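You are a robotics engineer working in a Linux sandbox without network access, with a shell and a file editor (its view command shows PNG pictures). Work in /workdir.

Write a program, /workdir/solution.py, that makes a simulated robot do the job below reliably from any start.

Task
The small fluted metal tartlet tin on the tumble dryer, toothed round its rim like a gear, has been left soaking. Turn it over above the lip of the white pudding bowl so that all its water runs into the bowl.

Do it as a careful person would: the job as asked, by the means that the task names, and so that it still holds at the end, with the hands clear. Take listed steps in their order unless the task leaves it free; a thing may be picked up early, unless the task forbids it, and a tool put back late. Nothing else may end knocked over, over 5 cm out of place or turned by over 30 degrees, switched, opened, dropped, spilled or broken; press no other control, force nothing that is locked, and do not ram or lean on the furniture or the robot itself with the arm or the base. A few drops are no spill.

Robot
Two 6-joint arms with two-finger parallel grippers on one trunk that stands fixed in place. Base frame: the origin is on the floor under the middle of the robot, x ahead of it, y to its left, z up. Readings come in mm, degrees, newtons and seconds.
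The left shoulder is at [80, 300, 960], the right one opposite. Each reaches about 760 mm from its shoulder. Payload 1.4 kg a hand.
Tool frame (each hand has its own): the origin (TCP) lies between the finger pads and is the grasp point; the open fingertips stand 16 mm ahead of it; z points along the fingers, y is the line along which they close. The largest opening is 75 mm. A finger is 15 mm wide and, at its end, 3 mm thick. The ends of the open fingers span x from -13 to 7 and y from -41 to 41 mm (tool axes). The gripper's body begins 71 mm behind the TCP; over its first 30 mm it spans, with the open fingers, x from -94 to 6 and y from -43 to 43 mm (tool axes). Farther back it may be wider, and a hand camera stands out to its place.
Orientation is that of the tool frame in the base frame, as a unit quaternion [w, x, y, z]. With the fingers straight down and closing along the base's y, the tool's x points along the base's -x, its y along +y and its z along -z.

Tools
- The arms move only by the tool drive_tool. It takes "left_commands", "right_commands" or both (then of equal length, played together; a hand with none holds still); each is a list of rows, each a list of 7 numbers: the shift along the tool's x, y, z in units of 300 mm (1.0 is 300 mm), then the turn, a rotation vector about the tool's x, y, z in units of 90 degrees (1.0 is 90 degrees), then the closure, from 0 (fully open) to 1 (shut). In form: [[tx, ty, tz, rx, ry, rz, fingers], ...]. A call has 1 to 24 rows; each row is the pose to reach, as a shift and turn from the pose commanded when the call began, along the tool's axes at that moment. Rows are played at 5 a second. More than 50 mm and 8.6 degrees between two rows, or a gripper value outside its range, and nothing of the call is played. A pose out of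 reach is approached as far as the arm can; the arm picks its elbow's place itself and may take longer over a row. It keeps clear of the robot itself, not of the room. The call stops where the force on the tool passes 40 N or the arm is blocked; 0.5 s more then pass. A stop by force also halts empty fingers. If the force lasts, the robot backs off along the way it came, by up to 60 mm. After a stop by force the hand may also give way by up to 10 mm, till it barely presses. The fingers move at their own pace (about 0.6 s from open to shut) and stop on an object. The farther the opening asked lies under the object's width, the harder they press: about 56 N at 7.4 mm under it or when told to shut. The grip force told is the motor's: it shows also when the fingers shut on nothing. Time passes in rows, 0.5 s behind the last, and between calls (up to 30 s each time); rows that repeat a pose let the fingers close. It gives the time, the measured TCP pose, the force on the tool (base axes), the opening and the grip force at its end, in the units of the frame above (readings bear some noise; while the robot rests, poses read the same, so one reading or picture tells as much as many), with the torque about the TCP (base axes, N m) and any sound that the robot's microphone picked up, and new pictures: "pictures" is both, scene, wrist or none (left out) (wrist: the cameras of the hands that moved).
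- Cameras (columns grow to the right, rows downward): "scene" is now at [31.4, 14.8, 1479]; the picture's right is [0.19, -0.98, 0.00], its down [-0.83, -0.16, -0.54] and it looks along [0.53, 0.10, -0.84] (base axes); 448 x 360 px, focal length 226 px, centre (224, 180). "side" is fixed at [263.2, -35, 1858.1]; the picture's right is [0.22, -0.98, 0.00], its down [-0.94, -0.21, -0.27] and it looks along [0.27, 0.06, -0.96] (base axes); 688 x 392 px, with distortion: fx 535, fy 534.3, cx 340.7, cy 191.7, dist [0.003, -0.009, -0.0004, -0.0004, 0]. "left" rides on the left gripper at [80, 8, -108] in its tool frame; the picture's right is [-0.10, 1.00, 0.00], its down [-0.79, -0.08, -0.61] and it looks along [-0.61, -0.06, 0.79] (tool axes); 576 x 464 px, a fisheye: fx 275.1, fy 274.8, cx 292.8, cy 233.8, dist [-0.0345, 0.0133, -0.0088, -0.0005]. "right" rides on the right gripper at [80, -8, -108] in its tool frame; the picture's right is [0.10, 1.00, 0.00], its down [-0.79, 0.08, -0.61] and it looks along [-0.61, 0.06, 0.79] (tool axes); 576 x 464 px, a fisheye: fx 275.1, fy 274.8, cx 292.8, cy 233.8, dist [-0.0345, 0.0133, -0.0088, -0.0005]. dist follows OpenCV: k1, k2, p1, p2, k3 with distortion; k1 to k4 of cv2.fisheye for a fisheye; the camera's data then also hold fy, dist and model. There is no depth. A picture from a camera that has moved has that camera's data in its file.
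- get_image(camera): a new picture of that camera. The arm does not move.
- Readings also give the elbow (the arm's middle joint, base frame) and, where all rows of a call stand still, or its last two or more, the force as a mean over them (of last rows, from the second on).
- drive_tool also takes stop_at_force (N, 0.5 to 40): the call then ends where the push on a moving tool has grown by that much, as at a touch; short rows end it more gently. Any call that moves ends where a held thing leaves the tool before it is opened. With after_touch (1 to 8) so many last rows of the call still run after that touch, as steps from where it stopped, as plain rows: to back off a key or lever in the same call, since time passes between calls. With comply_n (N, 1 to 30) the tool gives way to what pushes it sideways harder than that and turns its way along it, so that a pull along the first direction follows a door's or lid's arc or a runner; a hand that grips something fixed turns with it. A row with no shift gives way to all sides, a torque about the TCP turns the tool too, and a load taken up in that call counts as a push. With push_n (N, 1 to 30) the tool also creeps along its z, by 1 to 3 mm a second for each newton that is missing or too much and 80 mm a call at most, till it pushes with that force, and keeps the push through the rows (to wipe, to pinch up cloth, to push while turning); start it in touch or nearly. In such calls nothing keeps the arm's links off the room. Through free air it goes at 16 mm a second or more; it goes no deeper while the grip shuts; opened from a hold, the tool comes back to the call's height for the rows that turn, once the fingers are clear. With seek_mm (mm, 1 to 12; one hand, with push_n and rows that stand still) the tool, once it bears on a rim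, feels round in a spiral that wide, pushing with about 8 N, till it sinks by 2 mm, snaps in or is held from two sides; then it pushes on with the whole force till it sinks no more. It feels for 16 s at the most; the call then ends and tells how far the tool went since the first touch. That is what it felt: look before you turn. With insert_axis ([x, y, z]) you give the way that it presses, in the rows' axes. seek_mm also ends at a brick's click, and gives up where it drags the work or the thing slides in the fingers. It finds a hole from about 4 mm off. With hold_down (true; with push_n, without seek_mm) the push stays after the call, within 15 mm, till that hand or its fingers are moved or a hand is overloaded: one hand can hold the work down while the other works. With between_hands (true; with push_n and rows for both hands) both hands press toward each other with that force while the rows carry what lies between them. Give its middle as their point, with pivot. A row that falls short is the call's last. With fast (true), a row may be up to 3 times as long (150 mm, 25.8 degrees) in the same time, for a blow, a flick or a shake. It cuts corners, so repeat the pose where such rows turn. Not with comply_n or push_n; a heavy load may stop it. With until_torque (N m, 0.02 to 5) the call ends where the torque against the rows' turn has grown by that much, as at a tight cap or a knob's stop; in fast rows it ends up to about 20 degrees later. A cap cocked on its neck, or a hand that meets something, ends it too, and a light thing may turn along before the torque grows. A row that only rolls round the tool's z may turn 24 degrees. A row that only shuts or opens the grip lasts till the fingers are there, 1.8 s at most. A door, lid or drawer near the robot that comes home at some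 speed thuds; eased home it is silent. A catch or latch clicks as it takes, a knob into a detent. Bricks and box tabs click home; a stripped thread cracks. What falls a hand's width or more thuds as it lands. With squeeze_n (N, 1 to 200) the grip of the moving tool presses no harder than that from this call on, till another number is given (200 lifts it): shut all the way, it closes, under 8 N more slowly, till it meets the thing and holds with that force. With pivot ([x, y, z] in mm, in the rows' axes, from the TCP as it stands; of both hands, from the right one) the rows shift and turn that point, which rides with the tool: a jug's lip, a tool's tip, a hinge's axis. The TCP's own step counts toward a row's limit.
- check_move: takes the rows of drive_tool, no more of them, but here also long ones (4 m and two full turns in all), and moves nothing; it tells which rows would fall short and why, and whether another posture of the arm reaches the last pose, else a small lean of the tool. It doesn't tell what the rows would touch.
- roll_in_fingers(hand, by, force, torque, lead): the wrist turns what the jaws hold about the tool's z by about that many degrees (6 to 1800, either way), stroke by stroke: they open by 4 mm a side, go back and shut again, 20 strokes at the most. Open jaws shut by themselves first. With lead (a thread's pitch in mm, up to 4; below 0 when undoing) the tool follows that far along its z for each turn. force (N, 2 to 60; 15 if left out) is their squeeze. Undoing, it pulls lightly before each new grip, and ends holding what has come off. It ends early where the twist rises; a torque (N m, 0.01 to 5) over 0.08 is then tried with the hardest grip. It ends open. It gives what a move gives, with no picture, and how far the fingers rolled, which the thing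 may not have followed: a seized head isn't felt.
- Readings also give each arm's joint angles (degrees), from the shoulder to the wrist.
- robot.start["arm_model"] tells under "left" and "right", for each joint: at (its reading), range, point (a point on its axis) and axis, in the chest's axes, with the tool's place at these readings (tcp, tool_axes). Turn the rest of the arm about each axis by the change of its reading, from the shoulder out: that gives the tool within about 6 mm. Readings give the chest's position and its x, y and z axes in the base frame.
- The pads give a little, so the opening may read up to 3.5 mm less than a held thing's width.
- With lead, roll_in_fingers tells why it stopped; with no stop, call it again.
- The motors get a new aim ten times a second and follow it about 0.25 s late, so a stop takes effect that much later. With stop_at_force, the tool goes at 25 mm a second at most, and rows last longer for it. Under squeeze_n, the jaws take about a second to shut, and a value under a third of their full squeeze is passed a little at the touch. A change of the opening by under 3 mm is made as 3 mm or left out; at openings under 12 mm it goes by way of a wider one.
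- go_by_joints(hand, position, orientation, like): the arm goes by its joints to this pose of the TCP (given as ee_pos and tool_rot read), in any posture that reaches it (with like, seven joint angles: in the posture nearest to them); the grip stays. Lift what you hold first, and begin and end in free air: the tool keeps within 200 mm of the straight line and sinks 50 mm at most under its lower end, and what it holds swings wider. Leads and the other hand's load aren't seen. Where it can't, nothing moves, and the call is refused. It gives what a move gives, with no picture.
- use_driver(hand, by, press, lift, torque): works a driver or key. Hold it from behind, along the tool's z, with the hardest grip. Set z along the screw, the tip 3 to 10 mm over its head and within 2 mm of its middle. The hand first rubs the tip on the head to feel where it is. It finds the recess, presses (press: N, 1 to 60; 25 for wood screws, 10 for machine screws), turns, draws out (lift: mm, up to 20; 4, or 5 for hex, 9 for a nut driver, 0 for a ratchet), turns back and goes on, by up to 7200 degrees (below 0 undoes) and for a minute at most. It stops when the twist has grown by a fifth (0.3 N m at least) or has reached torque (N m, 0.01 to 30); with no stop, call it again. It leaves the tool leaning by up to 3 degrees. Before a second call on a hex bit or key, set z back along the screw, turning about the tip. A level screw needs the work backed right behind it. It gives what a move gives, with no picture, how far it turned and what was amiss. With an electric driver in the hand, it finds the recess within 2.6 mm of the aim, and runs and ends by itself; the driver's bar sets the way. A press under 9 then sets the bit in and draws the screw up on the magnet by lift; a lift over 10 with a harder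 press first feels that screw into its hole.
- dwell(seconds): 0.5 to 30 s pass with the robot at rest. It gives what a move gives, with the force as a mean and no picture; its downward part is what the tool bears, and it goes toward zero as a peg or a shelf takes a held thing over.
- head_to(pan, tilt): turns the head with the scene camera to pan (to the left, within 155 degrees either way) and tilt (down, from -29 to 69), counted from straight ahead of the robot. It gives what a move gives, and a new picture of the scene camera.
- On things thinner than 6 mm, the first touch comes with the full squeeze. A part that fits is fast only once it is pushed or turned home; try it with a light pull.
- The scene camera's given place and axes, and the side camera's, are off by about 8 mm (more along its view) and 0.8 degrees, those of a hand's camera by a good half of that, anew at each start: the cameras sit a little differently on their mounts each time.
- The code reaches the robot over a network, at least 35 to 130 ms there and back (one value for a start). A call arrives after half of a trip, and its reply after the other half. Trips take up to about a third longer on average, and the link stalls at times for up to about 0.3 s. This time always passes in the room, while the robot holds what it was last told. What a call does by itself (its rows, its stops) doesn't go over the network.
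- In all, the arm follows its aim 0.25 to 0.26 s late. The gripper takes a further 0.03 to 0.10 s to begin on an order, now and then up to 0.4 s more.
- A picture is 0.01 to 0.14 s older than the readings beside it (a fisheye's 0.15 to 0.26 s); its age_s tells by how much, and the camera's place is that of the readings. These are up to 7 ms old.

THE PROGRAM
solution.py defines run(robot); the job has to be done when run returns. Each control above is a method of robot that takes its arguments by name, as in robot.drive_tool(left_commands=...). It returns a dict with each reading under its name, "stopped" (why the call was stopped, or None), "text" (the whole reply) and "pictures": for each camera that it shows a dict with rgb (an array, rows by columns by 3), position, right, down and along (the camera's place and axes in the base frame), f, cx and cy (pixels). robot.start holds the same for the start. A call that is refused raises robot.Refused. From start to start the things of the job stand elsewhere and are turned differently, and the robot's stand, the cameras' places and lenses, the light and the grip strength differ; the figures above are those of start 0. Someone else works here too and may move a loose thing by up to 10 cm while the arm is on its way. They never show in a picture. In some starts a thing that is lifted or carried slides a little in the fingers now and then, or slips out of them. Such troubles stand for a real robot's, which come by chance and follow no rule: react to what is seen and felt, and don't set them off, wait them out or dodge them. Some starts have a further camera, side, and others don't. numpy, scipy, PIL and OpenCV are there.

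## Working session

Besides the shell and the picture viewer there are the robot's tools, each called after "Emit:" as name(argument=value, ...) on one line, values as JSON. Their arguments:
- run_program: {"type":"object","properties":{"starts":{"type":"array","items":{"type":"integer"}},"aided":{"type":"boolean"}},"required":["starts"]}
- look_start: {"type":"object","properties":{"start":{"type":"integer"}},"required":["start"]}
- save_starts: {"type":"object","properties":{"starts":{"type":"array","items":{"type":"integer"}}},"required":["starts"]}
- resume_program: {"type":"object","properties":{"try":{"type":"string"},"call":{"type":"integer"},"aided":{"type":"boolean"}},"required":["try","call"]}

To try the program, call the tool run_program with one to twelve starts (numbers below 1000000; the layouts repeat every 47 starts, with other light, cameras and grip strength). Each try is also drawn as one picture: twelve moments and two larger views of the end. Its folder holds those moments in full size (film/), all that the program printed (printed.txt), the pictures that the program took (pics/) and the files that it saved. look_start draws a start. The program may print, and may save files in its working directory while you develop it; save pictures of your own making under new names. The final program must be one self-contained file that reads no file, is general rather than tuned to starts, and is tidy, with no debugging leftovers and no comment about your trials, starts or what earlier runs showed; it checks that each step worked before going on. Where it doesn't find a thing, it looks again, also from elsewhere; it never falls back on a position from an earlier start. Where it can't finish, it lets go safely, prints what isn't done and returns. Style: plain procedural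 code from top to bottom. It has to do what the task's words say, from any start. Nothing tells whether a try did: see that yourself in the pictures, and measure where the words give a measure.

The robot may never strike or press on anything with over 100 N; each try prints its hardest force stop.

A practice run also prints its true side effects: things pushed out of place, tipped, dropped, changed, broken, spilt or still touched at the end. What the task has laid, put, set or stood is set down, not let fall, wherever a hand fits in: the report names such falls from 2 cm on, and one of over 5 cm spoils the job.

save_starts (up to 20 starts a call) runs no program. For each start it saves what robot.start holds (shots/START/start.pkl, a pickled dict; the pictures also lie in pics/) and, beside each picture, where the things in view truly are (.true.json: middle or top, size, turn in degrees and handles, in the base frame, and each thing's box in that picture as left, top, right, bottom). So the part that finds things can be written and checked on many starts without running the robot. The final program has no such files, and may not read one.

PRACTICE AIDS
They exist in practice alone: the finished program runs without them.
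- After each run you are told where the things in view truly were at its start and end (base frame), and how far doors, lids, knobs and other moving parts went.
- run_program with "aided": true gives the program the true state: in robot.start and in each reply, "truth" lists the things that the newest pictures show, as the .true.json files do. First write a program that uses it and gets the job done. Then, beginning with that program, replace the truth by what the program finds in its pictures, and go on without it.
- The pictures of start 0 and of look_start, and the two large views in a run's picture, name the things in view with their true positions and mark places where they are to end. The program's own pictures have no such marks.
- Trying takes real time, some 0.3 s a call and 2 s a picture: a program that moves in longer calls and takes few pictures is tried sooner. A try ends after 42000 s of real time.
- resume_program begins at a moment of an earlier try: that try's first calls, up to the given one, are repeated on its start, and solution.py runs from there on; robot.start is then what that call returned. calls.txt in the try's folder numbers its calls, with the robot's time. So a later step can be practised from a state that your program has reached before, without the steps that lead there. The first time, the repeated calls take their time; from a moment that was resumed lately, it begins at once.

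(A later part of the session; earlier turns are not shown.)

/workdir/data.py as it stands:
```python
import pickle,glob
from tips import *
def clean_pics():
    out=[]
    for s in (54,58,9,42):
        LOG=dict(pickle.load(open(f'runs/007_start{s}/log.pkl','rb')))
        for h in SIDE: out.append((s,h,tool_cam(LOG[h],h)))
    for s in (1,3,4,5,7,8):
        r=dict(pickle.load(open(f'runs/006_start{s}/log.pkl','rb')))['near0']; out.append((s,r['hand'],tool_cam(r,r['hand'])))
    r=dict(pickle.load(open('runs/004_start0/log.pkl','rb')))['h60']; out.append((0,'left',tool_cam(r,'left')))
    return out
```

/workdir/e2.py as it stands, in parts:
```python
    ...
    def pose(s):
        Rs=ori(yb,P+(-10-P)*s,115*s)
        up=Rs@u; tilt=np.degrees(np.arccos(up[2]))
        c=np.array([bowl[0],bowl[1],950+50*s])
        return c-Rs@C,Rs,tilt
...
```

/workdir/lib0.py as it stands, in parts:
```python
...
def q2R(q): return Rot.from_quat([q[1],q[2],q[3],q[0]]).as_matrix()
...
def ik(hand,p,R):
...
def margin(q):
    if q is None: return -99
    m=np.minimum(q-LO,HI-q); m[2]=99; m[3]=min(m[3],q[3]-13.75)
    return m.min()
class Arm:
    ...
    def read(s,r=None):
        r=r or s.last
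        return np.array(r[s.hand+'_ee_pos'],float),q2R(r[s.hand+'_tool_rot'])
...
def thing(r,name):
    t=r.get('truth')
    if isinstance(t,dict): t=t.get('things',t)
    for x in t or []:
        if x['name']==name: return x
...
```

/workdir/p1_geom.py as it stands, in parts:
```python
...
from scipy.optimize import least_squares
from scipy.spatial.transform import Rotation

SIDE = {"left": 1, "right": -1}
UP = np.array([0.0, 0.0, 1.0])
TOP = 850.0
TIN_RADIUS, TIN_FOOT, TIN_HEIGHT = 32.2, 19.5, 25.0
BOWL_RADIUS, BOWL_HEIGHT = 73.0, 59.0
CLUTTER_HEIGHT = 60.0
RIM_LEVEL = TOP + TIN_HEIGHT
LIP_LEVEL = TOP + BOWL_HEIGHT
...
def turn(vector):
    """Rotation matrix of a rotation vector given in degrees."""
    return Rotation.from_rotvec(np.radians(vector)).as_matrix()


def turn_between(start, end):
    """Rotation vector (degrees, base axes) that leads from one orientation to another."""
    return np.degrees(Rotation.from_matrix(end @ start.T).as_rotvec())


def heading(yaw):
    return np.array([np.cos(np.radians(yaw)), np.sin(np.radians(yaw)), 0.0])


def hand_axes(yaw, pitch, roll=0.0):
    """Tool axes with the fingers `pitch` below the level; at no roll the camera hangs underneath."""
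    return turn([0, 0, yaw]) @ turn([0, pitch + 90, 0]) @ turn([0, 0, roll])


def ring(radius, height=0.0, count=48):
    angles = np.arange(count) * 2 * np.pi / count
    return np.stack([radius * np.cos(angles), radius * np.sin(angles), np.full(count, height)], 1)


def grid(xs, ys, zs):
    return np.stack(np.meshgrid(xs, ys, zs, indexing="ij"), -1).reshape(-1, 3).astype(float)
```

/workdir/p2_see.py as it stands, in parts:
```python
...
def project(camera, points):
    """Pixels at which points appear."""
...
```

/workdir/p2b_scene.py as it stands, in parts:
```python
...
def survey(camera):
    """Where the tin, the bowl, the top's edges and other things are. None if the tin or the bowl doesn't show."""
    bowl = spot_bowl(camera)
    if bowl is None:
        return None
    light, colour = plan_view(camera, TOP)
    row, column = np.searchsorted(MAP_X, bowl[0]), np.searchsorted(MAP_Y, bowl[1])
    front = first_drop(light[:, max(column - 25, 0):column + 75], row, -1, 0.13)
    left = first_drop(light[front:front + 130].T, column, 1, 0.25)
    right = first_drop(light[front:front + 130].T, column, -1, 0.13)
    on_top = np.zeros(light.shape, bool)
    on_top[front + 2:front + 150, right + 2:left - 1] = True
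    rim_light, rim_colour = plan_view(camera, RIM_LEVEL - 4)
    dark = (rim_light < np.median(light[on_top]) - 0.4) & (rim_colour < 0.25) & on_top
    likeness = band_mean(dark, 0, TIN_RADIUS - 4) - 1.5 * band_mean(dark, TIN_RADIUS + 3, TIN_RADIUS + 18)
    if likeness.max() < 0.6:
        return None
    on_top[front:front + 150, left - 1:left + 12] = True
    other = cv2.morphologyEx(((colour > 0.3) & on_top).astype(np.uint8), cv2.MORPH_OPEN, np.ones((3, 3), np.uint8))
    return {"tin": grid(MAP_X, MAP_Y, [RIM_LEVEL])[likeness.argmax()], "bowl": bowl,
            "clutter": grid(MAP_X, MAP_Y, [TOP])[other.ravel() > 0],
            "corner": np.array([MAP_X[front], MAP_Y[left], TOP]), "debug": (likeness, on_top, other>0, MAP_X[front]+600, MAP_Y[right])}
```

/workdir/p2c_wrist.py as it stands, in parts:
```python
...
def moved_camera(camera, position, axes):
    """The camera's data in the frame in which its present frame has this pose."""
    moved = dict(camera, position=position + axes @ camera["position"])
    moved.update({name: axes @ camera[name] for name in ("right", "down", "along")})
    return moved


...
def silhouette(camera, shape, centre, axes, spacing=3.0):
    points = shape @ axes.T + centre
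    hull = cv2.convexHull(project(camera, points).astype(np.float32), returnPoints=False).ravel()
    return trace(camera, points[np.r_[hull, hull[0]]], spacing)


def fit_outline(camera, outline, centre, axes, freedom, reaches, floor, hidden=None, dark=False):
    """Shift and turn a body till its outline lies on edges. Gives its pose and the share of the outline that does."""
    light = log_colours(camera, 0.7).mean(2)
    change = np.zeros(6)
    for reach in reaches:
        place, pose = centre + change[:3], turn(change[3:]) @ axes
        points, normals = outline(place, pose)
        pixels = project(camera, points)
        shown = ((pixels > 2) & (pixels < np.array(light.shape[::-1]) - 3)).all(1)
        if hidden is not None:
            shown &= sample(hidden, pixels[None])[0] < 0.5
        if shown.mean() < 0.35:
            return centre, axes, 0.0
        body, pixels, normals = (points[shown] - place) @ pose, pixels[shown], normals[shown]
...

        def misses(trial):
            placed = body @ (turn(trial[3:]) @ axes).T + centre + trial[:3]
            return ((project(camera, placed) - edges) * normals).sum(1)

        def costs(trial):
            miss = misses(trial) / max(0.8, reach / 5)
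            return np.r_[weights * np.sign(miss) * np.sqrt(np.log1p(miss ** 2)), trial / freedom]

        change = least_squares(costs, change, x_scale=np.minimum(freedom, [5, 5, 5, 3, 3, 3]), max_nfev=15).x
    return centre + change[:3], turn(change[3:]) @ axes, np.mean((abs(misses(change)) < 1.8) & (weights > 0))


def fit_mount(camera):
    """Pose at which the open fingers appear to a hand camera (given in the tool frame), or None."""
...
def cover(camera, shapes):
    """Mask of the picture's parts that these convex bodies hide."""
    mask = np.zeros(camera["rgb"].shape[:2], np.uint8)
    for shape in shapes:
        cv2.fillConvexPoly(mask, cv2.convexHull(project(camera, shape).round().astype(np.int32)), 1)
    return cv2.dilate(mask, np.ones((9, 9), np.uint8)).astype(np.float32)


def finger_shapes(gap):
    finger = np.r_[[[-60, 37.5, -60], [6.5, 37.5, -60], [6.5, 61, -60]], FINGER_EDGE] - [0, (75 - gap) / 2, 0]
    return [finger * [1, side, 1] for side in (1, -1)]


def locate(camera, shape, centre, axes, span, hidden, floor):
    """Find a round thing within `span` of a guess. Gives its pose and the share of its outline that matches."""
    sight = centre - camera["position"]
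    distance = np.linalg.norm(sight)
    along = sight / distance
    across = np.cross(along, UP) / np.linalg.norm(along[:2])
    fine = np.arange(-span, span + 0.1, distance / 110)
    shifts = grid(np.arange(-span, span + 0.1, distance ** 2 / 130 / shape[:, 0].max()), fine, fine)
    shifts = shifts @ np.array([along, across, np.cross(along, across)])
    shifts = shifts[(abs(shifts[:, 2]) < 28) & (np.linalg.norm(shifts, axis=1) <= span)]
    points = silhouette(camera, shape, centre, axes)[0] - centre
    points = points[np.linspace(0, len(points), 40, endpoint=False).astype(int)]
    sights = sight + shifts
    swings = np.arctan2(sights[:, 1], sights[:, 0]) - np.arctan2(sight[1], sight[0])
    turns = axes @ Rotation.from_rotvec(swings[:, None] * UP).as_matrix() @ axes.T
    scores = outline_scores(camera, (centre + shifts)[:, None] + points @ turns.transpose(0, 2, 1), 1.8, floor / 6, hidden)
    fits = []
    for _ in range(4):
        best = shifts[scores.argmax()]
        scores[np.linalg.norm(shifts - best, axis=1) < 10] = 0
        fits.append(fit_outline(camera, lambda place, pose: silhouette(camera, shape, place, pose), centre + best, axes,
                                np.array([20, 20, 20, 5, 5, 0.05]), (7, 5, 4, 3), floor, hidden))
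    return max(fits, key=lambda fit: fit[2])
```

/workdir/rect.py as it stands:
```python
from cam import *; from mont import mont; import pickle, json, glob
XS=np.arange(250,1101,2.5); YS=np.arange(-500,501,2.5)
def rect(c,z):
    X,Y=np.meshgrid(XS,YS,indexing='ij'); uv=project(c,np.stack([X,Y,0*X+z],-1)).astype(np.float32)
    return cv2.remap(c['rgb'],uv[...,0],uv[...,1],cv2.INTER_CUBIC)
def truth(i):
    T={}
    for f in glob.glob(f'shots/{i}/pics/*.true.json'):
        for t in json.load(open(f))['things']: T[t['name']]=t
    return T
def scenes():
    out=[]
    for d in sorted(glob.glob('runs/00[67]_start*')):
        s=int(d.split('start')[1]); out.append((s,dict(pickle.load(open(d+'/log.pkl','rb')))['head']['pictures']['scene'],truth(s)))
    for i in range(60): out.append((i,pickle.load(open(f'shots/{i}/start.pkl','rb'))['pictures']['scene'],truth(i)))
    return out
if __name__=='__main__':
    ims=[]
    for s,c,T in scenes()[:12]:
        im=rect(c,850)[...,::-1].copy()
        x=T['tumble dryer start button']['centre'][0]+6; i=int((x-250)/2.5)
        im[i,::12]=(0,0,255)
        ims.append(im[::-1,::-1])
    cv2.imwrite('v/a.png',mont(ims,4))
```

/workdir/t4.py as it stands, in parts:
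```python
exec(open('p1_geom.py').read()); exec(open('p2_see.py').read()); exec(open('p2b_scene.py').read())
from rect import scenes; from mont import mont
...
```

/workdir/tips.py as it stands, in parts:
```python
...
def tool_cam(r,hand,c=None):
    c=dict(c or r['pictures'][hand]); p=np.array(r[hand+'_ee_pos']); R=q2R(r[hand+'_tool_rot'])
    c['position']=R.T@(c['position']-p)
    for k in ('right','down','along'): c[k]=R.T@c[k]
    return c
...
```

View /workdir/v/a.png

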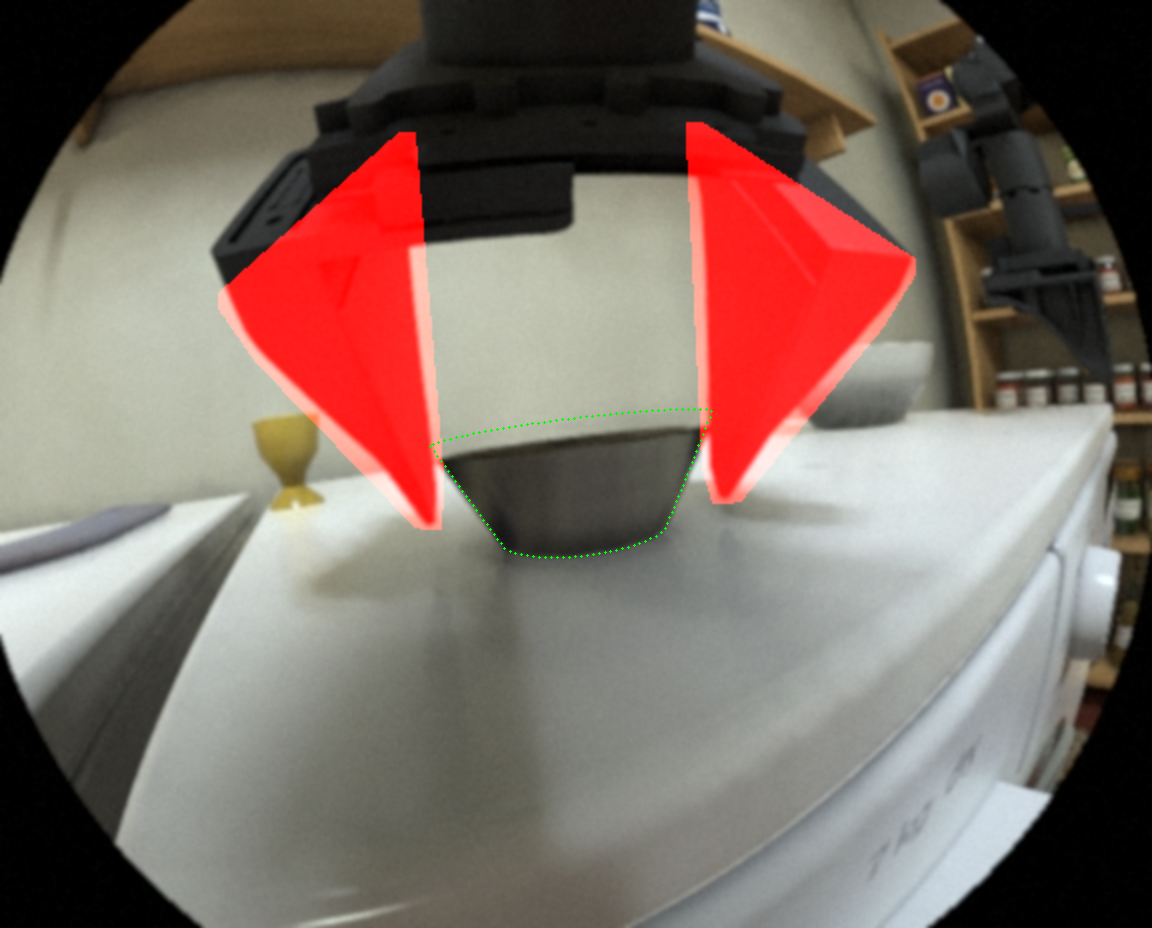

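```bash
cd /workdir; python - <<'E'
s=open('p2b_scene.py').read()
s=s.replace("likeness.max() < 0.6","likeness.max() < 0.55"); open('p2b_scene.py','w').write(s)
s=open('p2c_wrist.py').read()
s=s.replace('''    for reach in reaches:
        place, pose''','''    for reach in (*reaches, 3):
        place, pose''')
s=s.replace('''        change = least_squares(costs, change, x_scale=np.minimum(freedom, [5, 5, 5, 3, 3, 3]), max_nfev=15).x
    return centre + change[:3], turn(change[3:]) @ axes, np.mean((abs(misses(change)) < 1.8) & (weights > 0))
''','''        share = np.mean((abs(steps[best]) < 1.8) & (weights > 0))
        stride = np.array([2, 2, 2, 0.3, 0.3, 0.3]) * reach
        change = least_squares(costs, change, bounds=(change - stride, change + stride),
                               x_scale=np.minimum(freedom, stride), max_nfev=12).x
    return place, pose, share
''').replace("(7, 5, 4, 3)","(7, 6, 5, 4, 3)")
s=s.replace('''        def misses(trial):
            placed = body @ (turn(trial[3:]) @ axes).T + centre + trial[:3]
            return ((project(camera, placed) - edges) * normals).sum(1)

        def costs(trial):
            miss = misses(trial) / max(0.8, reach / 5)
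''','''        def costs(trial):
            placed = body @ (turn(trial[3:]) @ axes).T + centre + trial[:3]
            miss = ((project(camera, placed) - edges) * normals).sum(1) / max(0.8, reach / 5)
''')
open('p2c_wrist.py','w').write(s)
E
python t5.py; python - <<'E'
import os; os.chdir('/workdir')
for f in ('p1_geom','p2_see','p2c_wrist'): exec(open(f+'.py').read())
from data import clean_pics
print([np.round(fit_mount(c)[0],1) for s,h,c in clean_pics()])
E
```

```text
1 look0 [ 1.3 -4.1  7.3] [ 1.  -0.9] 0.95 0.3s | 1 look1 [ 3.2 -3.8  5. ] [ 0.7 -1. ] 0.91 0.4s | 1 near0 [-3.4 -2.9  5.5] [0.6 1.1] 0.94 0.2s | 1 low0 [-8.2 -0.8  5.7] [1.4 2.2] 0.94 0.2s | 1 in0 [-4.6 -0.4  5.6] [1.5 1.7] 0.99 0.2s | 1 grip0 [ 1.9 -2.6  4.6] [-2.5  0.8] 1.00 0.2s | 1 high0 [ 1.1 -4.2  5.8] [ 0.1 -1. ] 0.99 0.2s | 1 off0 [-1.7 -4.1  5.5] [-0.3  0.1] 0.94 0.2s | 1 near1 [-1.  -0.   6.5] [1.6 0.5] 1.00 0.2s | 
3 look0 [  1.2   9.9 -15.2] [4.6 2.7] 0.86 0.3s | 3 look1 [ -2.7  11.9 -17.3] [4.5 3.1] 0.88 0.3s | 3 near0 [  2.4   9.7 -14.4] [3.  4.1] 0.89 0.2s | 3 low0 [ -0.6  10.3 -14.3] [4.8 5.6] 0.97 0.2s | 3 in0 [ -0.9   9.  -10.6] [5.7 4.9] 0.97 0.3s | 3 grip0 [  1.8   8.3 -11.5] [4.6 4.4] 1.00 0.2s | 3 high0 [ 2.1  8.  -9.6] [5.  5.7] 0.98 0.2s | 3 off0 [ -1.3  11.8 -14.1] [3.2 3.9] 0.97 0.2s | 3 near1 [  1.8  10.1 -14.3] [3.8 3.8] 0.94 0.2s | 
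4 look0 [ 0.3 -9.7 16.8] [-2.7 -2.3] 0.88 0.2s | 4 look1 [-0.5 -9.6 17.8] [-2.8 -1.8] 0.89 0.4s | 4 near0 [-3.8 -1.3 16.8] [-2.9 -0.7] 0.96 0.2s | 4 low0 [-10.6   1.1  13.3] [-1.4  0.4] 0.94 0.2s | 4 in0 [-6.8 -2.7 11.2] [-2.6 -0.1] 1.00 0.2s | 4 grip0 [-5.9 -2.3 11.1] [-2.5 -0.6] 0.98 0.2s | 4 high0 [-3.9 -3.2 14.4] [0.4 4.2] 0.94 0.2s | 4 off0 [-1.8 -1.9 17.3] [-2.9 -1.2] 0.97 0.2s | 4 near1 [-3.7 -7.6 15.2] [-4.7 -1.1] 0.90 0.2s | 
5 look0 [ 1.8 -3.3  4.9] [ 2.7 -1.4] 0.93 0.2s | 5 look1 [ 1.7 -3.2  8.3] [ 2.1 -1.2] 0.96 0.3s | 5 near0 [-3.7  1.6  8.2] [3.1 0.7] 0.95 0.2s | 5 low0 [-5.1 -0.4  5.1] [ 3.1 -0.6] 0.90 0.2s | 5 in0 [-5.8 -5.   4.8] [ 2.2 -0.1] 0.98 0.2s | 5 grip0 [-3.  -6.5  4.9] [ 1.7 -1.6] 1.00 0.2s | 5 high0 [-0.4 -4.4  7. ] [3.6 5.2] 0.99 0.2s | 5 off0 [ 1.6 -1.2  6.6] [ 2.5 -1.4] 0.99 0.2s | 5 near1 [-1.4 -0.9  6.5] [ 2.5 -0.4] 1.00 0.2s | 
7 look0 [-0.  -8.2 13. ] [-2.5 -0.4] 0.89 0.3s | 7 look1 [-1.1 -6.8 11.3] [-3.1 -0.5] 0.93 0.2s | 7 near0 [-2.6 -4.5 11.8] [-4.8 -0.4] 0.91 0.2s | 7 low0 [-7.9 -1.5  8.3] [-1.2  7.1] 0.97 0.2s | 7 in0 [-4.6 -3.   9.5] [-4.5  0.8] 0.94 0.3s | 7 grip0 [-5.6 -3.5  9.4] [-3.9  0.4] 0.98 0.3s | 7 high0 [-6.4 -4.6 11.3] [-2.1  3.4] 1.00 0.3s | 7 off0 [-1.5 -6.1 12.7] [-3.2 -0.6] 0.86 0.2s | 7 near1 [-2.3 -1.  12. ] [-3.   0.9] 1.00 0.2s | 
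8 look0 [-0.3 -3.2 -4.5] [-1.1  2. ] 0.97 0.3s | 8 look1 [-0.8 -3.3 -4.1] [-2.2  3. ] 0.97 0.3s | 8 near0 [-1.2 -0.1 -3.4] [-1.3  3.8] 0.99 0.2s | 8 low0 [-2.7  2.8 -4. ] [-1.5  2.7] 0.90 0.2s | 8 in0 [-1.9  1.7 -2.6] [-0.7  4.4] 0.77 0.3s | 8 grip0 [ 0.1  0.7 -2.9] [-1.6  3.6] 1.00 0.3s | 8 high0 [-0.   1.  -1.6] [-0.4  5.1] 0.99 0.3s | 8 off0 [-1.  -1.  -4.2] [-2.   3.2] 0.96 0.2s | 8 near1 [-1.9 -1.  -5.1] [-1.6  4. ] 1.00 0.2s | 
[array([  9. ,   5.6, -10.6]), array([ 4.1, -1.6, -4.5]), array([-0.4,  0.6,  5.9]), array([ 8.1, -3. , -5.6]), array([-5.6, -3. , 10.3]), array([-4.1, -0.3,  6.4]), array([ 2.4, -2.3, -2.7]), array([-1.2, -3.8, -4.5]), array([ 1.6, -4.3,  2.1]), array([-0.2,  5.3, -1.7]), array([-1.9, -3. ,  3.2]), array([-9. , -3.4,  9. ]), array([9.3, 1.3, 0.8]), array([-0.3, -3.4, -4.6]), array([-2.9, -0.7, -2. ])]
```

```bash
cd /workdir; cat > t7.py <<'E'
for f in ('p1_geom','p2_see','p2c_wrist'): exec(open(f+'.py').read())
import pickle,time,itertools
from tips import tool_cam; from lib0 import q2R,thing
data=[]
for s in (1,3,4,5,7,8):
    LOG=pickle.load(open(f'runs/006_start{s}/log.pkl','rb')); D=dict(LOG); h=D['near0']['hand']
    m=fit_mount(tool_cam(D['near0'],h))
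    for tag in ('look0','look1','near0','near1','low0','low1','in0','grip0'):
        r=D[tag]; tc=moved_camera(tool_cam(r,h),-m[1].T@m[0],m[1].T); p=np.array(r[h+'_ee_pos']); R=q2R(r[h+'_tool_rot']); c=moved_camera(tc,p,R)
        rim=np.array(thing(r,'tartlet tin')['centre'])+[0,0,12]; hid=cover(tc,finger_shapes(r[h+'_finger_gap']))
        f=locate(c,TIN_SHAPE,rim,np.eye(3),28,hid,0.06); fw=R[:,2]*[1,1,0]; data.append((c,hid,f,rim,fw/np.linalg.norm(fw)))
for Rr,F,H in itertools.product((32.2,33),(19.5,20.5,21.5),(24,25,26)):
    sh=np.concatenate([ring(Rr),ring(F,-H)]); out=[]
    for c,hid,f,rim,fw in data:
        g=fit_outline(c,lambda a,b:silhouette(c,sh,a,b),f[0],f[1],np.array([20,20,20,5,5,.05]),(5,4,3,3),.06,hid)
        out.append([g[2],(g[0]-rim)@fw,turn_between(np.eye(3),g[1])@np.cross(UP,fw)])
    o=np.array(out).reshape(6,8,3)
    print(Rr,F,H,'%.3f'%o[...,0].mean(),np.round(o[...,1].mean(0),1),np.round(o[...,2].mean(0),1))
E
python t7.py
```

```text
32.2 19.5 24 0.950 [ 0.4 -0.8 -4.1 -3.6 -7.4 -4.8 -4.8 -3. ] [-0.6 -0.4  0.3  0.5  3.9  2.   1.2  0.4]
32.2 19.5 25 0.939 [ 1.9  0.8 -2.3 -1.7 -5.1 -3.6 -4.  -1.4] [0.1 0.2 1.2 1.4 3.8 2.6 1.9 1. ]
32.2 19.5 26 0.892 [ 3.3  2.7  0.4 -0.3 -0.3 -0.9 -1.3  1.6] [1.  1.  1.9 2.5 4.4 3.  2.9 1.5]
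32.2 20.5 24 0.947 [ 2.2  1.1 -1.  -0.8 -4.5 -1.2 -1.6 -0.6] [-0.1 -0.2  0.1  0.3  3.6  0.6  1.  -0.2]
32.2 20.5 25 0.927 [ 3.6  2.7  1.5  0.9 -2.8 -0.6 -0.5  0.6] [0.6 0.6 0.8 1.3 3.3 2.1 1.2 0.6]
32.2 20.5 26 0.889 [5.7 4.9 3.7 2.8 1.8 2.  3.2 3.1] [1.3 1.3 1.6 2.1 4.2 2.6 2.5 1.2]
32.2 21.5 24 0.929 [ 4.1  3.1  2.   1.7 -2.2  1.9  0.9  1.7] [ 0.2  0.  -0.1  0.2  3.1  0.3  0.8 -0.7]
32.2 21.5 25 0.911 [5.9 5.  3.9 3.5 0.1 2.9 3.6 3.5] [1.  0.9 0.7 1.2 3.1 0.8 1.  0.2]
32.2 21.5 26 0.878 [8.1 6.9 6.3 6.4 3.6 5.1 6.  5.5] [1.6 1.7 1.5 1.6 3.5 2.4 1.4 0.9]
33 19.5 24 0.946 [ 3.1  1.9 -1.4 -0.9 -4.7 -2.  -2.8 -1.8] [-1.3 -1.3 -0.5 -0.1  4.   1.9  1.5  0.2]
33 19.5 25 0.946 [ 4.8  3.4 -0.2  0.3 -3.6 -1.5 -2.7 -0.2] [-0.5 -0.2  0.6  0.8  4.   2.5  1.8  0.7]
33 19.5 26 0.925 [ 6.2  5.1  1.9  1.9 -0.   0.1 -0.9  2.9] [0.2 0.3 1.4 1.9 4.7 3.1 2.5 1.7]
33 20.5 24 0.953 [ 4.9  3.8  1.   1.4 -2.2  1.1 -0.2  0.7] [-0.8 -0.7 -0.4 -0.1  3.5  1.   1.1 -0.4]
33 20.5 25 0.950 [ 6.3  5.3  2.7  2.9 -1.2  1.5  0.7  2.1] [-0.  -0.   0.5  0.8  3.5  2.   1.2  0.6]
33 20.5 26 0.925 [7.8 7.  4.9 4.5 1.8 3.  2.2 3.8] [0.7 0.7 1.3 1.8 3.8 2.8 1.7 0.9]
33 21.5 24 0.945 [ 6.8  5.7  3.5  3.8 -0.1  4.2  1.8  3. ] [-0.4 -0.4 -0.5 -0.2  3.2 -0.4  0.7 -0.9]
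33 21.5 25 0.939 [8.2 7.3 5.7 5.2 1.5 4.9 4.2 4.8] [ 0.4  0.3  0.3  0.7  3.   0.6  0.5 -0. ]
33 21.5 26 0.906 [10.1  9.1  8.   7.3  3.9  6.2  6.3  6.3] [1.  1.1 1.  1.5 3.  2.4 1.3 0.8]
```

```bash
cd /workdir; sed -i 's/TIN_RADIUS, TIN_FOOT, TIN_HEIGHT = 32.2, 19.5, 25.0/TIN_RADIUS, TIN_FOOT, TIN_HEIGHT = 32.5, 20.5, 24.3/' p1_geom.py
sed -i 's/^from scipy.spatial.transform import Rotation/from scipy.spatial import cKDTree\nfrom scipy.spatial.transform import Rotation/' p1_geom.py
cat > p3_plan.py <<'E'


# ---------------------------------------------------------------- planning

JOINT_LOW = np.array([-118.0, -88.0, -88.0, -88.0, -88.0, -118.0])
JOINT_HIGH = np.array([118.0, 118.0, 161.0, 88.0, 88.0, 118.0])
UPPER_ARM, FOREARM = 264.0, 252.2
PITCH_COSTS = {45: 0, 40: 6, 35: 25, 16: 40}
BACK_OFF = 42.0
POUR_SLANT = 30.0


def reach_left(arm, position, axes):
    """Millimetres of stretch and degrees of joint travel that the arm has to spare at a pose."""
    axes = axes @ arm["lean"].T
    wrist = position - arm["offset"] - axes @ [44.0, 0.0, 166.3] - arm["shoulder"]
    yaw = np.degrees(np.arctan2(wrist[1], wrist[0]))
    pitch, swing, roll = Rotation.from_matrix(hand_axes(yaw, 0).T @ axes).as_euler("YXZ", degrees=True)
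    out = np.hypot(wrist[0], wrist[1]) - 20 - 74 * np.cos(np.radians(pitch))
    up = wrist[2] + 74 * np.sin(np.radians(pitch))
    stretch = np.hypot(out, up)
    side = np.clip(stretch, 60, UPPER_ARM + FOREARM - 0.01)
    bend = 180 - np.degrees(np.arccos((UPPER_ARM ** 2 + FOREARM ** 2 - side ** 2) / (2 * UPPER_ARM * FOREARM)))
    rise = np.degrees(np.arctan2(up, out) + np.arccos((UPPER_ARM ** 2 + side ** 2 - FOREARM ** 2) / (2 * UPPER_ARM * side)))
    joints = np.array([yaw, 90 - rise, bend, pitch + rise - bend - 13.75, swing, roll])
    return UPPER_ARM + FOREARM - stretch, np.minimum(joints - JOINT_LOW, JOINT_HIGH - joints).min()


def reachable(arm, poses, spare):
    return all(np.all(np.array(reach_left(arm, *pose)) > [spare, 3]) for pose in poses)


def bearing(arm, place):
    """Direction from the arm's shoulder to a place."""
    way = place - arm["offset"] - arm["shoulder"]
    return np.degrees(np.arctan2(way[1], way[0]))


def hand_points(gap):
    """Points over the fingers, the gripper's body and the camera, in the tool frame."""
    inner = gap / 2
    parts = [grid([-5, 7], [inner, inner + 4], [0, 14]), grid([-26, -10, 7], [inner, inner + 9], [-14]),
             grid([-38, -15, 7], [inner, inner + 16], [-34]), grid([-62, -40, -16, 7], [0, 25, inner + 24], [-55, -72]),
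             grid([-94, -70, -44, -20, 6], [0, 22, 43], [-72, -101]), grid([-80, -44, -8], [0, 36], [-130, -160, -190]),
             grid([30, 55, 77, 97], [0, 20], [-108, -128])]
    return np.concatenate([part * [1, side, 1] for part in parts for side in (1, -1)])


def held_points(hold):
    """Points over the shut hand and the tin in it, in the tool frame."""
    return np.r_[hand_points(58), TIN_SHAPE[::3] @ hold[1].T + hold[0]]


def headroom(world, points, pose, berth):
    """How far the points, riding with the tool, stay above the top and what stands within `berth` of them."""
    points = points @ pose[1].T + pose[0]
    levels = np.where(points[:, 0] > world["corner"][0] - berth - 15, TOP, TOP - 200)
    if len(world["clutter"]):
        levels[cKDTree(world["clutter"][:, :2]).query(points[:, :2])[0] < berth] = TOP + CLUTTER_HEIGHT
    levels[np.hypot(*(points - world["bowl"]).T[:2]) < BOWL_RADIUS + berth] = world["bowl"][2]
    return (points[:, 2] - levels).min()


def grip_pose(tin, yaw, pitch, back=0.0, up=0.0):
    """Pose that grips a tin with its rim's middle at `tin`, or one that stands back and up from it."""
    return tin - (7 + back) * heading(yaw) + (up - 2 * (pitch < 30)) * UP, hand_axes(yaw, pitch)


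def view_heights(pitch):
    """Heights over the grip from which the hand camera has the tin in view, the first one clear of all things."""
    return (95, 42, 0) if pitch > 30 else (135, 85)


def grips(world, arm, tin, pitch, spare=2):
    """Directions in which the arm can come at a tin there, each with its cost, the best first."""
    found = []
    points = hand_points(75)
    for swing in range(-60, 61, 5):
        yaw = bearing(arm, tin) + swing
        way = [grip_pose(tin, yaw, pitch, back) for back in (0, BACK_OFF / 2, BACK_OFF)]
        if reachable(arm, way + [grip_pose(tin, yaw, pitch, BACK_OFF, view_heights(pitch)[0])], spare):
            berth = next((b for b in (30, 20, 12) if all(headroom(world, points, pose, b) > 4 for pose in way)), None)
            if berth:
                found.append((PITCH_COSTS[pitch] + abs(swing) * 0.4 + (30 - berth) * 1.5, yaw))
    return sorted(found)


def planned_hold(pitch):
    """Pose of the tin in the tool frame after a grip as planned."""
    position, axes = grip_pose(np.zeros(3), 0, pitch)
    return -axes.T @ position, axes.T


def pour_path(world, arm, hold, side, short):
    """Poses that tip the tin sideways and a little forwards, past the fingertip, its lip `short` of the bowl's middle."""
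    centre, up = hold[0], hold[1][:, 2]
    ahead = np.cross([0, 1, 0], up) / np.hypot(up[0], up[2])
    spout = np.cos(np.radians(POUR_SLANT)) * side * np.cross(up, ahead) + np.sin(np.radians(POUR_SLANT)) * ahead
    tilts = np.radians(np.arange(0, 86, 2.5))
    skies = np.cos(tilts)[:, None] * up - np.sin(tilts)[:, None] * spout
    angles = np.degrees(np.c_[np.arcsin(-skies[:, 2]), np.arctan2(skies[:, 1], -skies[:, 0])])
    angles = np.r_[angles, np.linspace(angles[-1], [-25, -113 * side], 14)[1:]]
    yaw = bearing(arm, world["bowl"])
    aim = world["bowl"] - short * heading(yaw)
    points = held_points(hold)
    path, height = [], 0.0
    for pitch, roll in angles:
        axes = hand_axes(yaw, pitch, roll)
        position = aim - axes @ (centre + (TIN_RADIUS + 4) * spout)
        height = max(height, position[2] + 22 - headroom(world, points, (position, axes), 22))
        path.append((np.array([position[0], position[1], height]), axes))
    return path


def plan_pour(world, arm, hold, most_short):
    """The pouring path that keeps nearest to the bowl's middle, or None."""
    for short in range(0, most_short + 1, 5):
        for side in (SIDE[arm["hand"]], -SIDE[arm["hand"]]):
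            path = pour_path(world, arm, hold, side, short)
            if reachable(arm, path[::2], 2):
                return path
    return None


def plan_move(world, arms, serves):
    """The arm, yaw and pitch to take the tin with, and where to stand it for a second grip if no first one serves."""
    useful = [(arm, pitch) for arm in arms for pitch in PITCH_COSTS if serves(arm, pitch)]
    firsts = sorted(((cost, yaw, arm, pitch) for arm in arms for pitch in PITCH_COSTS
                     for cost, yaw in grips(world, arm, world["tin"], pitch)[:1]), key=lambda grip: grip[0])
    for _, yaw, arm, pitch in firsts:
        if any(arm is other and pitch == other_pitch for other, other_pitch in useful):
            return arm, yaw, pitch, None
    for _, yaw, arm, pitch in firsts:
        choices = []
        for place in world["corner"] + grid([55, 110], np.arange(-460, -79, 30), [TIN_HEIGHT]):
            if headroom(world, TIN_SHAPE, (place, np.eye(3)), 35) < -1:
                continue
            seconds = [grip[0] for other, other_pitch in useful for grip in grips(world, other, place, other_pitch, 10)[:1]]
            for cost, _ in grips(world, arm, place, pitch, 10)[:1] if seconds else []:
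                choices.append((cost + min(seconds) + np.linalg.norm(place - world["tin"]) / 40, place))
        if choices:
            return arm, yaw, pitch, min(choices, key=lambda choice: choice[0])[1]
    return None
E
cat > t8.py <<'E'
for f in ('p1_geom','p2_see','p2b_scene','p2c_wrist','p3_plan'): exec(open(f+'.py').read())
import time,lib0
from rect import truth
np.set_printoptions(precision=0,suppress=True)
arms=[dict(hand=h,shoulder=np.array([60.,300*s,960]),offset=np.zeros(3),lean=np.eye(3)) for h,s in SIDE.items()]
for a in arms:
  for p,R in (([500,100,900.],hand_axes(-20,45,30)),([400,-100,1000.],hand_axes(30,-20,-100))):
    q=lib0.ik(a['hand'],np.array(p),R); print(q,lib0.margin(q),reach_left(a,np.array(p),R))
for i in range(47):
    T=truth(i); T.update(truth(i+47) if i<13 else {})
    b=T.get('tumble dryer start button',{'centre':[394,-335]})['centre']; e=T.get('egg cup')
    w=dict(tin=np.array([*T['tartlet tin']['centre'][:2],RIM_LEVEL]),bowl=np.array([*T['pudding bowl']['centre'][:2],LIP_LEVEL]),corner=np.array([b[0]+6,b[1]+535,TOP]),
      clutter=np.concatenate([ring(r)+e['centre'] for r in (8,16,23)]) if e else [])
    t=time.time()
    p=plan_move(w,arms,lambda a,pt:plan_pour(w,a,planned_hold(pt),25) is not None)
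    if p is None: print(i,'NO PLAN',w['tin'],w['bowl']); continue
    s=f"{i} {p[0]['hand'][0]} sw{p[1]-bearing(p[0],w['tin']):.0f} p{p[2]}"
    if p[3] is not None:
        w['tin']=p[3]; p=plan_move(w,arms,lambda a,pt:plan_pour(w,a,planned_hold(pt),25) is not None); s+=f" RELAY {(w['tin']-w['corner'])[:2]} {p[0]['hand'][0]} sw{p[1]-bearing(p[0],w['tin']):.0f} p{p[2]}"
    path=plan_pour(w,p[0],planned_hold(p[2]),25); h=planned_hold(p[2]); c=path[34][0]+path[34][1]@h[0]
    print(s,'z',np.array([path[k][0][2] for k in (0,12,24,34,-1)]),'off %.0f'%np.hypot(*(c-w['bowl'])[:2]),'tilt %.0f'%np.degrees(np.arccos((path[-1][1]@h[1])[2,2])),'%.1fs'%(time.time()-t))
E
python t8.py
```

```text
[ 29.  21.   0. 108.   6.  96. -24.] 67.0559974721435 (np.float64(164.6526807773559), np.float64(66.81604612461018))
[  67.   83.    0.   51. -153.  159.  -10.] -64.52926189966229 (np.float64(26.411152022353917), np.float64(-64.51410206473429))
None -99 (np.float64(-0.7906920866558949), np.float64(13.816832283899117))
[  41.   40.    0.  157. -127.  100. -104.] -39.276057957701994 (np.float64(352.58276787864827), np.float64(-39.291203239270885))
0 NO PLAN [557. 162. 874.] [554.   2. 909.]
1 NO PLAN [391. 120. 874.] [ 539. -125.  909.]
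2 l sw0 p45 RELAY [  55. -100.] l sw0 p16 z [ 953.  962.  966.  967. 1028.] off 3 tilt 117 1.0s
3 NO PLAN [501.  51. 874.] [ 634. -288.  909.]
4 l sw0 p45 RELAY [  55. -100.] l sw0 p16 z [ 953.  962.  966.  967. 1028.] off 3 tilt 117 1.9s
5 NO PLAN [559.  59. 874.] [773. -77. 909.]
6 NO PLAN [391. -83. 874.] [ 578. -240.  909.]
7 NO PLAN [504.  84. 874.] [ 506. -116.  909.]
8 NO PLAN [489. 124. 874.] [ 608. -205.  909.]
9 NO PLAN [715.  84. 874.] [784. -85. 909.]
10 l sw0 p45 RELAY [  55. -280.] r sw0 p16 z [ 953.  962.  966.  967. 1028.] off 3 tilt 117 1.9s
11 l sw35 p16 z [ 953.  962.  966.  967. 1028.] off 3 tilt 117 0.7s
12 l sw0 p45 RELAY [  55. -130.] l sw0 p16 z [ 953.  962.  966.  967. 1028.] off 3 tilt 117 1.9s
13 l sw0 p45 RELAY [  55. -160.] l sw0 p16 z [ 953.  962.  966.  967. 1028.] off 14 tilt 117 2.5s
14 NO PLAN [608.  48. 874.] [ 600. -255.  909.]
15 l sw0 p45 RELAY [  55. -370.] r sw-5 p16 z [ 953.  962.  966.  967. 1028.] off 5 tilt 117 2.0s
16 NO PLAN [581. 148. 874.] [ 469. -126.  909.]
17 NO PLAN [578. 134. 874.] [585. -16. 909.]
18 l sw0 p45 RELAY [  55. -130.] l sw0 p16 z [ 953.  962.  966.  967. 1020.] off 24 tilt 117 1.2s
19 l sw20 p16 z [ 953.  962.  966.  967. 1028.] off 3 tilt 117 0.7s
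20 NO PLAN [443. 184. 874.] [ 560. -268.  909.]
21 NO PLAN [626. 222. 874.] [497. -30. 909.]
22 l sw20 p16 z [ 953.  962.  966.  967. 1028.] off 3 tilt 117 0.7s
23 l sw0 p45 RELAY [  55. -100.] l sw0 p16 z [ 953.  962.  966.  967. 1028.] off 3 tilt 117 0.8s
24 l sw0 p45 RELAY [  55. -340.] r sw0 p16 z [ 953.  962.  966.  967. 1028.] off 3 tilt 117 2.0s
25 NO PLAN [642. 158. 874.] [ 675. -246.  909.]
26 NO PLAN [520. 137. 874.] [607. -19. 909.]
27 l sw0 p35 z [ 955.  964.  966.  967. 1028.] off 4 tilt 122 0.6s
28 NO PLAN [628. 171. 874.] [608.  -1. 909.]
29 NO PLAN [539. -77. 874.] [ 658. -219.  909.]
30 NO PLAN [476.  83. 874.] [425. -95. 909.]
31 l sw0 p45 RELAY [  55. -130.] l sw0 p16 z [ 953.  962.  966.  967. 1028.] off 3 tilt 117 1.7s
32 l sw0 p16 z [ 953.  962.  966.  967. 1028.] off 3 tilt 117 0.7s
33 r sw0 p35 z [ 955.  964.  966.  967. 1028.] off 13 tilt 122 0.6s
34 r sw0 p45 RELAY [  55. -250.] r sw0 p16 z [ 953.  962.  966.  967. 1028.] off 5 tilt 117 0.9s
35 l sw0 p45 RELAY [  55. -100.] l sw0 p16 z [ 953.  962.  966.  967. 1028.] off 14 tilt 117 2.4s
36 l sw0 p45 RELAY [  55. -100.] l sw0 p16 z [ 953.  962.  966.  967. 1028.] off 3 tilt 117 1.7s
37 l sw0 p45 RELAY [  55. -130.] l sw5 p16 z [ 953.  962.  966.  967. 1028.] off 3 tilt 117 1.9s
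38 r sw-5 p16 z [ 953.  962.  966.  967. 1028.] off 3 tilt 117 0.7s
39 l sw0 p35 z [ 955.  964.  966.  967. 1028.] off 4 tilt 122 0.7s
40 NO PLAN [523. 147. 874.] [ 803. -117.  909.]
41 NO PLAN [454. 151. 874.] [ 571. -223.  909.]
42 l sw0 p35 RELAY [  55. -280.] r sw0 p16 z [ 953.  962.  966.  967. 1028.] off 3 tilt 117 0.9s
43 NO PLAN [615. 116. 874.] [ 675. -242.  909.]
44 l sw0 p45 RELAY [  55. -160.] l sw0 p16 z [ 953.  962.  966.  967. 1028.] off 3 tilt 117 1.8s
45 l sw0 p45 RELAY [  55. -160.] l sw0 p16 z [ 953.  962.  966.  967. 1028.] off 3 tilt 117 2.0s
46 NO PLAN [412.  62. 874.] [485. -96. 909.]
```

```bash
cd /workdir; python - <<'E'
s=open('p3_plan.py').read()
a=s.index('def pour_path'); b=s.index('def plan_move')
s=s[:a]+'''def tilt_of(hold, axes):
    return np.degrees(np.arccos(np.clip((axes @ hold[1])[2, 2], -1, 1)))


def poses_over_bowl(world, hold, lip, aim, angles, height=0.0):
    """Poses at these (yaw, pitch, roll) that keep the tin's lip over `aim` and everything above the bowl."""
    points, poses = held_points(hold), []
    for yaw, pitch, roll in angles:
        axes = hand_axes(yaw, pitch, roll)
        position = aim - axes @ lip
        height = max(height, position[2] + 22 - headroom(world, points, (position, axes), 22))
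        poses.append((np.array([position[0], position[1], height]), axes))
    return poses


def plan_pour(world, arm, hold, most_short):
    """Poses that tip the tin sideways and a little forwards, past the fingertip, and then turn it over. None if too far."""
    centre, up = hold[0], hold[1][:, 2]
    ahead = np.cross([0, 1, 0], up) / np.hypot(up[0], up[2])
    tilts = np.radians(np.arange(0, 86, 2.5))[:, None]
    yaw = bearing(arm, world["bowl"])
    for short in range(0, most_short + 1, 5):
        aim = world["bowl"] - short * heading(yaw)
        for side in (SIDE[arm["hand"]], -SIDE[arm["hand"]]):
            spout = np.cos(np.radians(POUR_SLANT)) * side * np.cross(up, ahead) + np.sin(np.radians(POUR_SLANT)) * ahead
            lip = centre + (TIN_RADIUS + 4) * spout
            skies = np.cos(tilts) * up - np.sin(tilts) * spout
            angles = np.c_[np.full(len(skies), yaw), np.degrees(np.arcsin(-skies[:, 2])), np.degrees(np.arctan2(skies[:, 1], -skies[:, 0]))]
            if not reachable(arm, poses_over_bowl(world, hold, lip, aim, angles[::4]), 2):
                continue
            tipping = poses_over_bowl(world, hold, lip, aim, angles)
            endings = grid(yaw + np.arange(-60, 61, 20), np.arange(-30, 21, 10), np.array([112, 124, 136]) * np.sign(angles[-1, 2]))
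            for ending in sorted(endings, key=lambda end: abs(end[0] - yaw) / 6 - tilt_of(hold, hand_axes(*end))):
                way = np.linspace(angles[-1], ending, 21)[1:]
                if all(reachable(arm, poses_over_bowl(world, hold, lip, aim, part, tipping[-1][0][2]), 2) for part in (way[-1:], way)):
                    return tipping + poses_over_bowl(world, hold, lip, aim, way, tipping[-1][0][2])
    return None


'''+s[b:]
open('p3_plan.py','w').write(s)
s=open('t8.py').read()
a=s.index('for a in arms:'); b=s.index('for i in range(47)')
s=s[:a]+s[b:]
s=s.replace("'z',np.array([path[k][0][2] for k in (0,12,24,34,-1)]),","'z',np.array([path[k][0][2] for k in (0,34,-1)]),'sw',round(turn_between(np.eye(3),np.eye(3))[0]+np.degrees(np.arctan2(path[-1][1][1,2],path[-1][1][0,2]))-bearing(p[0],w['bowl'])),")
open('t8.py','w').write(s)
E
python t8.py
```

```text
0 l sw0 p45 z [ 955.  972. 1015.] sw 0 off 3 tilt 113 0.5s
1 r sw0 p45 z [ 955.  972. 1003.] sw 0 off 3 tilt 105 0.5s
2 l sw0 p45 RELAY [ 110. -100.] r sw0 p45 z [ 955.  972. 1015.] sw 0 off 3 tilt 113 1.7s
3 r sw0 p45 z [ 955.  972. 1015.] sw 0 off 3 tilt 113 0.4s
4 r sw0 p45 z [ 955.  972. 1015.] sw 0 off 3 tilt 113 0.4s
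5 NO PLAN [559.  59. 874.] [773. -77. 909.]
6 r sw0 p45 z [ 955.  972. 1003.] sw 0 off 3 tilt 105 0.4s
7 l sw0 p45 z [ 955.  972. 1015.] sw 0 off 3 tilt 113 0.5s
8 r sw0 p45 z [ 955.  972. 1015.] sw 0 off 3 tilt 113 0.4s
9 NO PLAN [715.  84. 874.] [784. -85. 909.]
10 l sw0 p45 RELAY [  55. -280.] r sw0 p16 z [ 953.  967. 1029.] sw -40 off 3 tilt 127 1.2s
11 r sw0 p45 z [ 955.  972. 1003.] sw 0 off 3 tilt 105 0.5s
12 r sw-5 p45 z [ 955.  972. 1002.] sw 40 off 3 tilt 112 0.5s
13 l sw0 p45 RELAY [  55. -160.] l sw0 p16 z [ 953.  967. 1035.] sw 20 off 14 tilt 127 1.8s
14 r sw0 p45 z [ 955.  972. 1003.] sw 0 off 3 tilt 105 0.4s
15 l sw0 p45 RELAY [  55. -370.] r sw-5 p16 z [ 953.  967. 1043.] sw -20 off 3 tilt 127 1.2s
16 l sw0 p45 z [ 955.  972. 1015.] sw 0 off 3 tilt 113 0.5s
17 l sw0 p45 z [ 955.  972. 1015.] sw 0 off 3 tilt 113 0.5s
18 r sw0 p45 z [ 955.  972. 1015.] sw 0 off 3 tilt 113 0.3s
19 r sw0 p45 z [ 955.  972. 1015.] sw 0 off 3 tilt 113 0.4s
20 r sw0 p45 z [ 955.  972. 1003.] sw 0 off 3 tilt 105 0.4s
21 l sw0 p45 z [ 955.  972. 1015.] sw 0 off 3 tilt 113 0.5s
22 r sw0 p45 z [ 955.  967. 1004.] sw 0 off 23 tilt 113 0.5s
23 l sw0 p45 RELAY [ 110. -100.] r sw0 p45 z [ 955.  972. 1015.] sw 0 off 3 tilt 113 1.2s
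24 l sw0 p45 z [ 955.  972. 1015.] sw 0 off 3 tilt 113 0.5s
25 l sw0 p45 RELAY [ 110. -100.] r sw0 p45 z [ 955.  972. 1015.] sw 0 off 3 tilt 113 1.8s
26 l sw0 p45 z [ 955.  967. 1012.] sw 0 off 18 tilt 113 0.5s
27 l sw0 p40 z [ 955.  967. 1004.] sw 0 off 23 tilt 113 0.5s
28 l sw0 p45 z [ 955.  967. 1012.] sw 0 off 13 tilt 113 0.5s
29 r sw0 p45 z [ 955.  972. 1015.] sw 0 off 3 tilt 113 0.4s
30 l sw0 p45 z [ 955.  972. 1003.] sw 0 off 3 tilt 105 0.5s
31 l sw0 p35 z [ 955.  967. 1018.] sw 0 off 18 tilt 119 0.4s
32 r sw0 p45 z [ 955.  972. 1015.] sw 0 off 3 tilt 113 0.4s
33 r sw0 p35 z [ 955.  967. 1018.] sw 0 off 13 tilt 119 0.4s
34 r sw0 p45 RELAY [  55. -250.] r sw0 p16 z [ 953.  967. 1043.] sw -20 off 5 tilt 127 0.7s
35 l sw0 p45 RELAY [  55. -100.] l sw0 p16 z [ 953.  967. 1035.] sw 20 off 14 tilt 127 1.7s
36 l sw0 p35 z [ 955.  967. 1018.] sw 0 off 18 tilt 119 0.4s
37 r sw-15 p45 z [ 955.  972. 1002.] sw 40 off 3 tilt 112 0.4s
38 r sw-5 p16 z [ 953.  967. 1043.] sw -20 off 3 tilt 127 0.3s
39 r sw0 p45 z [ 955.  972. 1003.] sw 0 off 3 tilt 105 0.5s
40 NO PLAN [523. 147. 874.] [ 803. -117.  909.]
41 r sw0 p45 z [ 955.  972. 1003.] sw 0 off 3 tilt 105 0.4s
42 l sw0 p35 RELAY [  55. -280.] r sw0 p16 z [ 953.  967. 1029.] sw -40 off 3 tilt 127 0.7s
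43 r sw0 p35 z [ 955.  967. 1015.] sw 0 off 3 tilt 114 0.4s
44 r sw0 p45 z [ 955.  972. 1003.] sw 0 off 3 tilt 105 0.4s
45 r sw-25 p45 z [ 955.  972. 1003.] sw 0 off 3 tilt 105 0.4s
46 l sw0 p45 z [ 955.  972. 1015.] sw 0 off 3 tilt 113 0.5s
```

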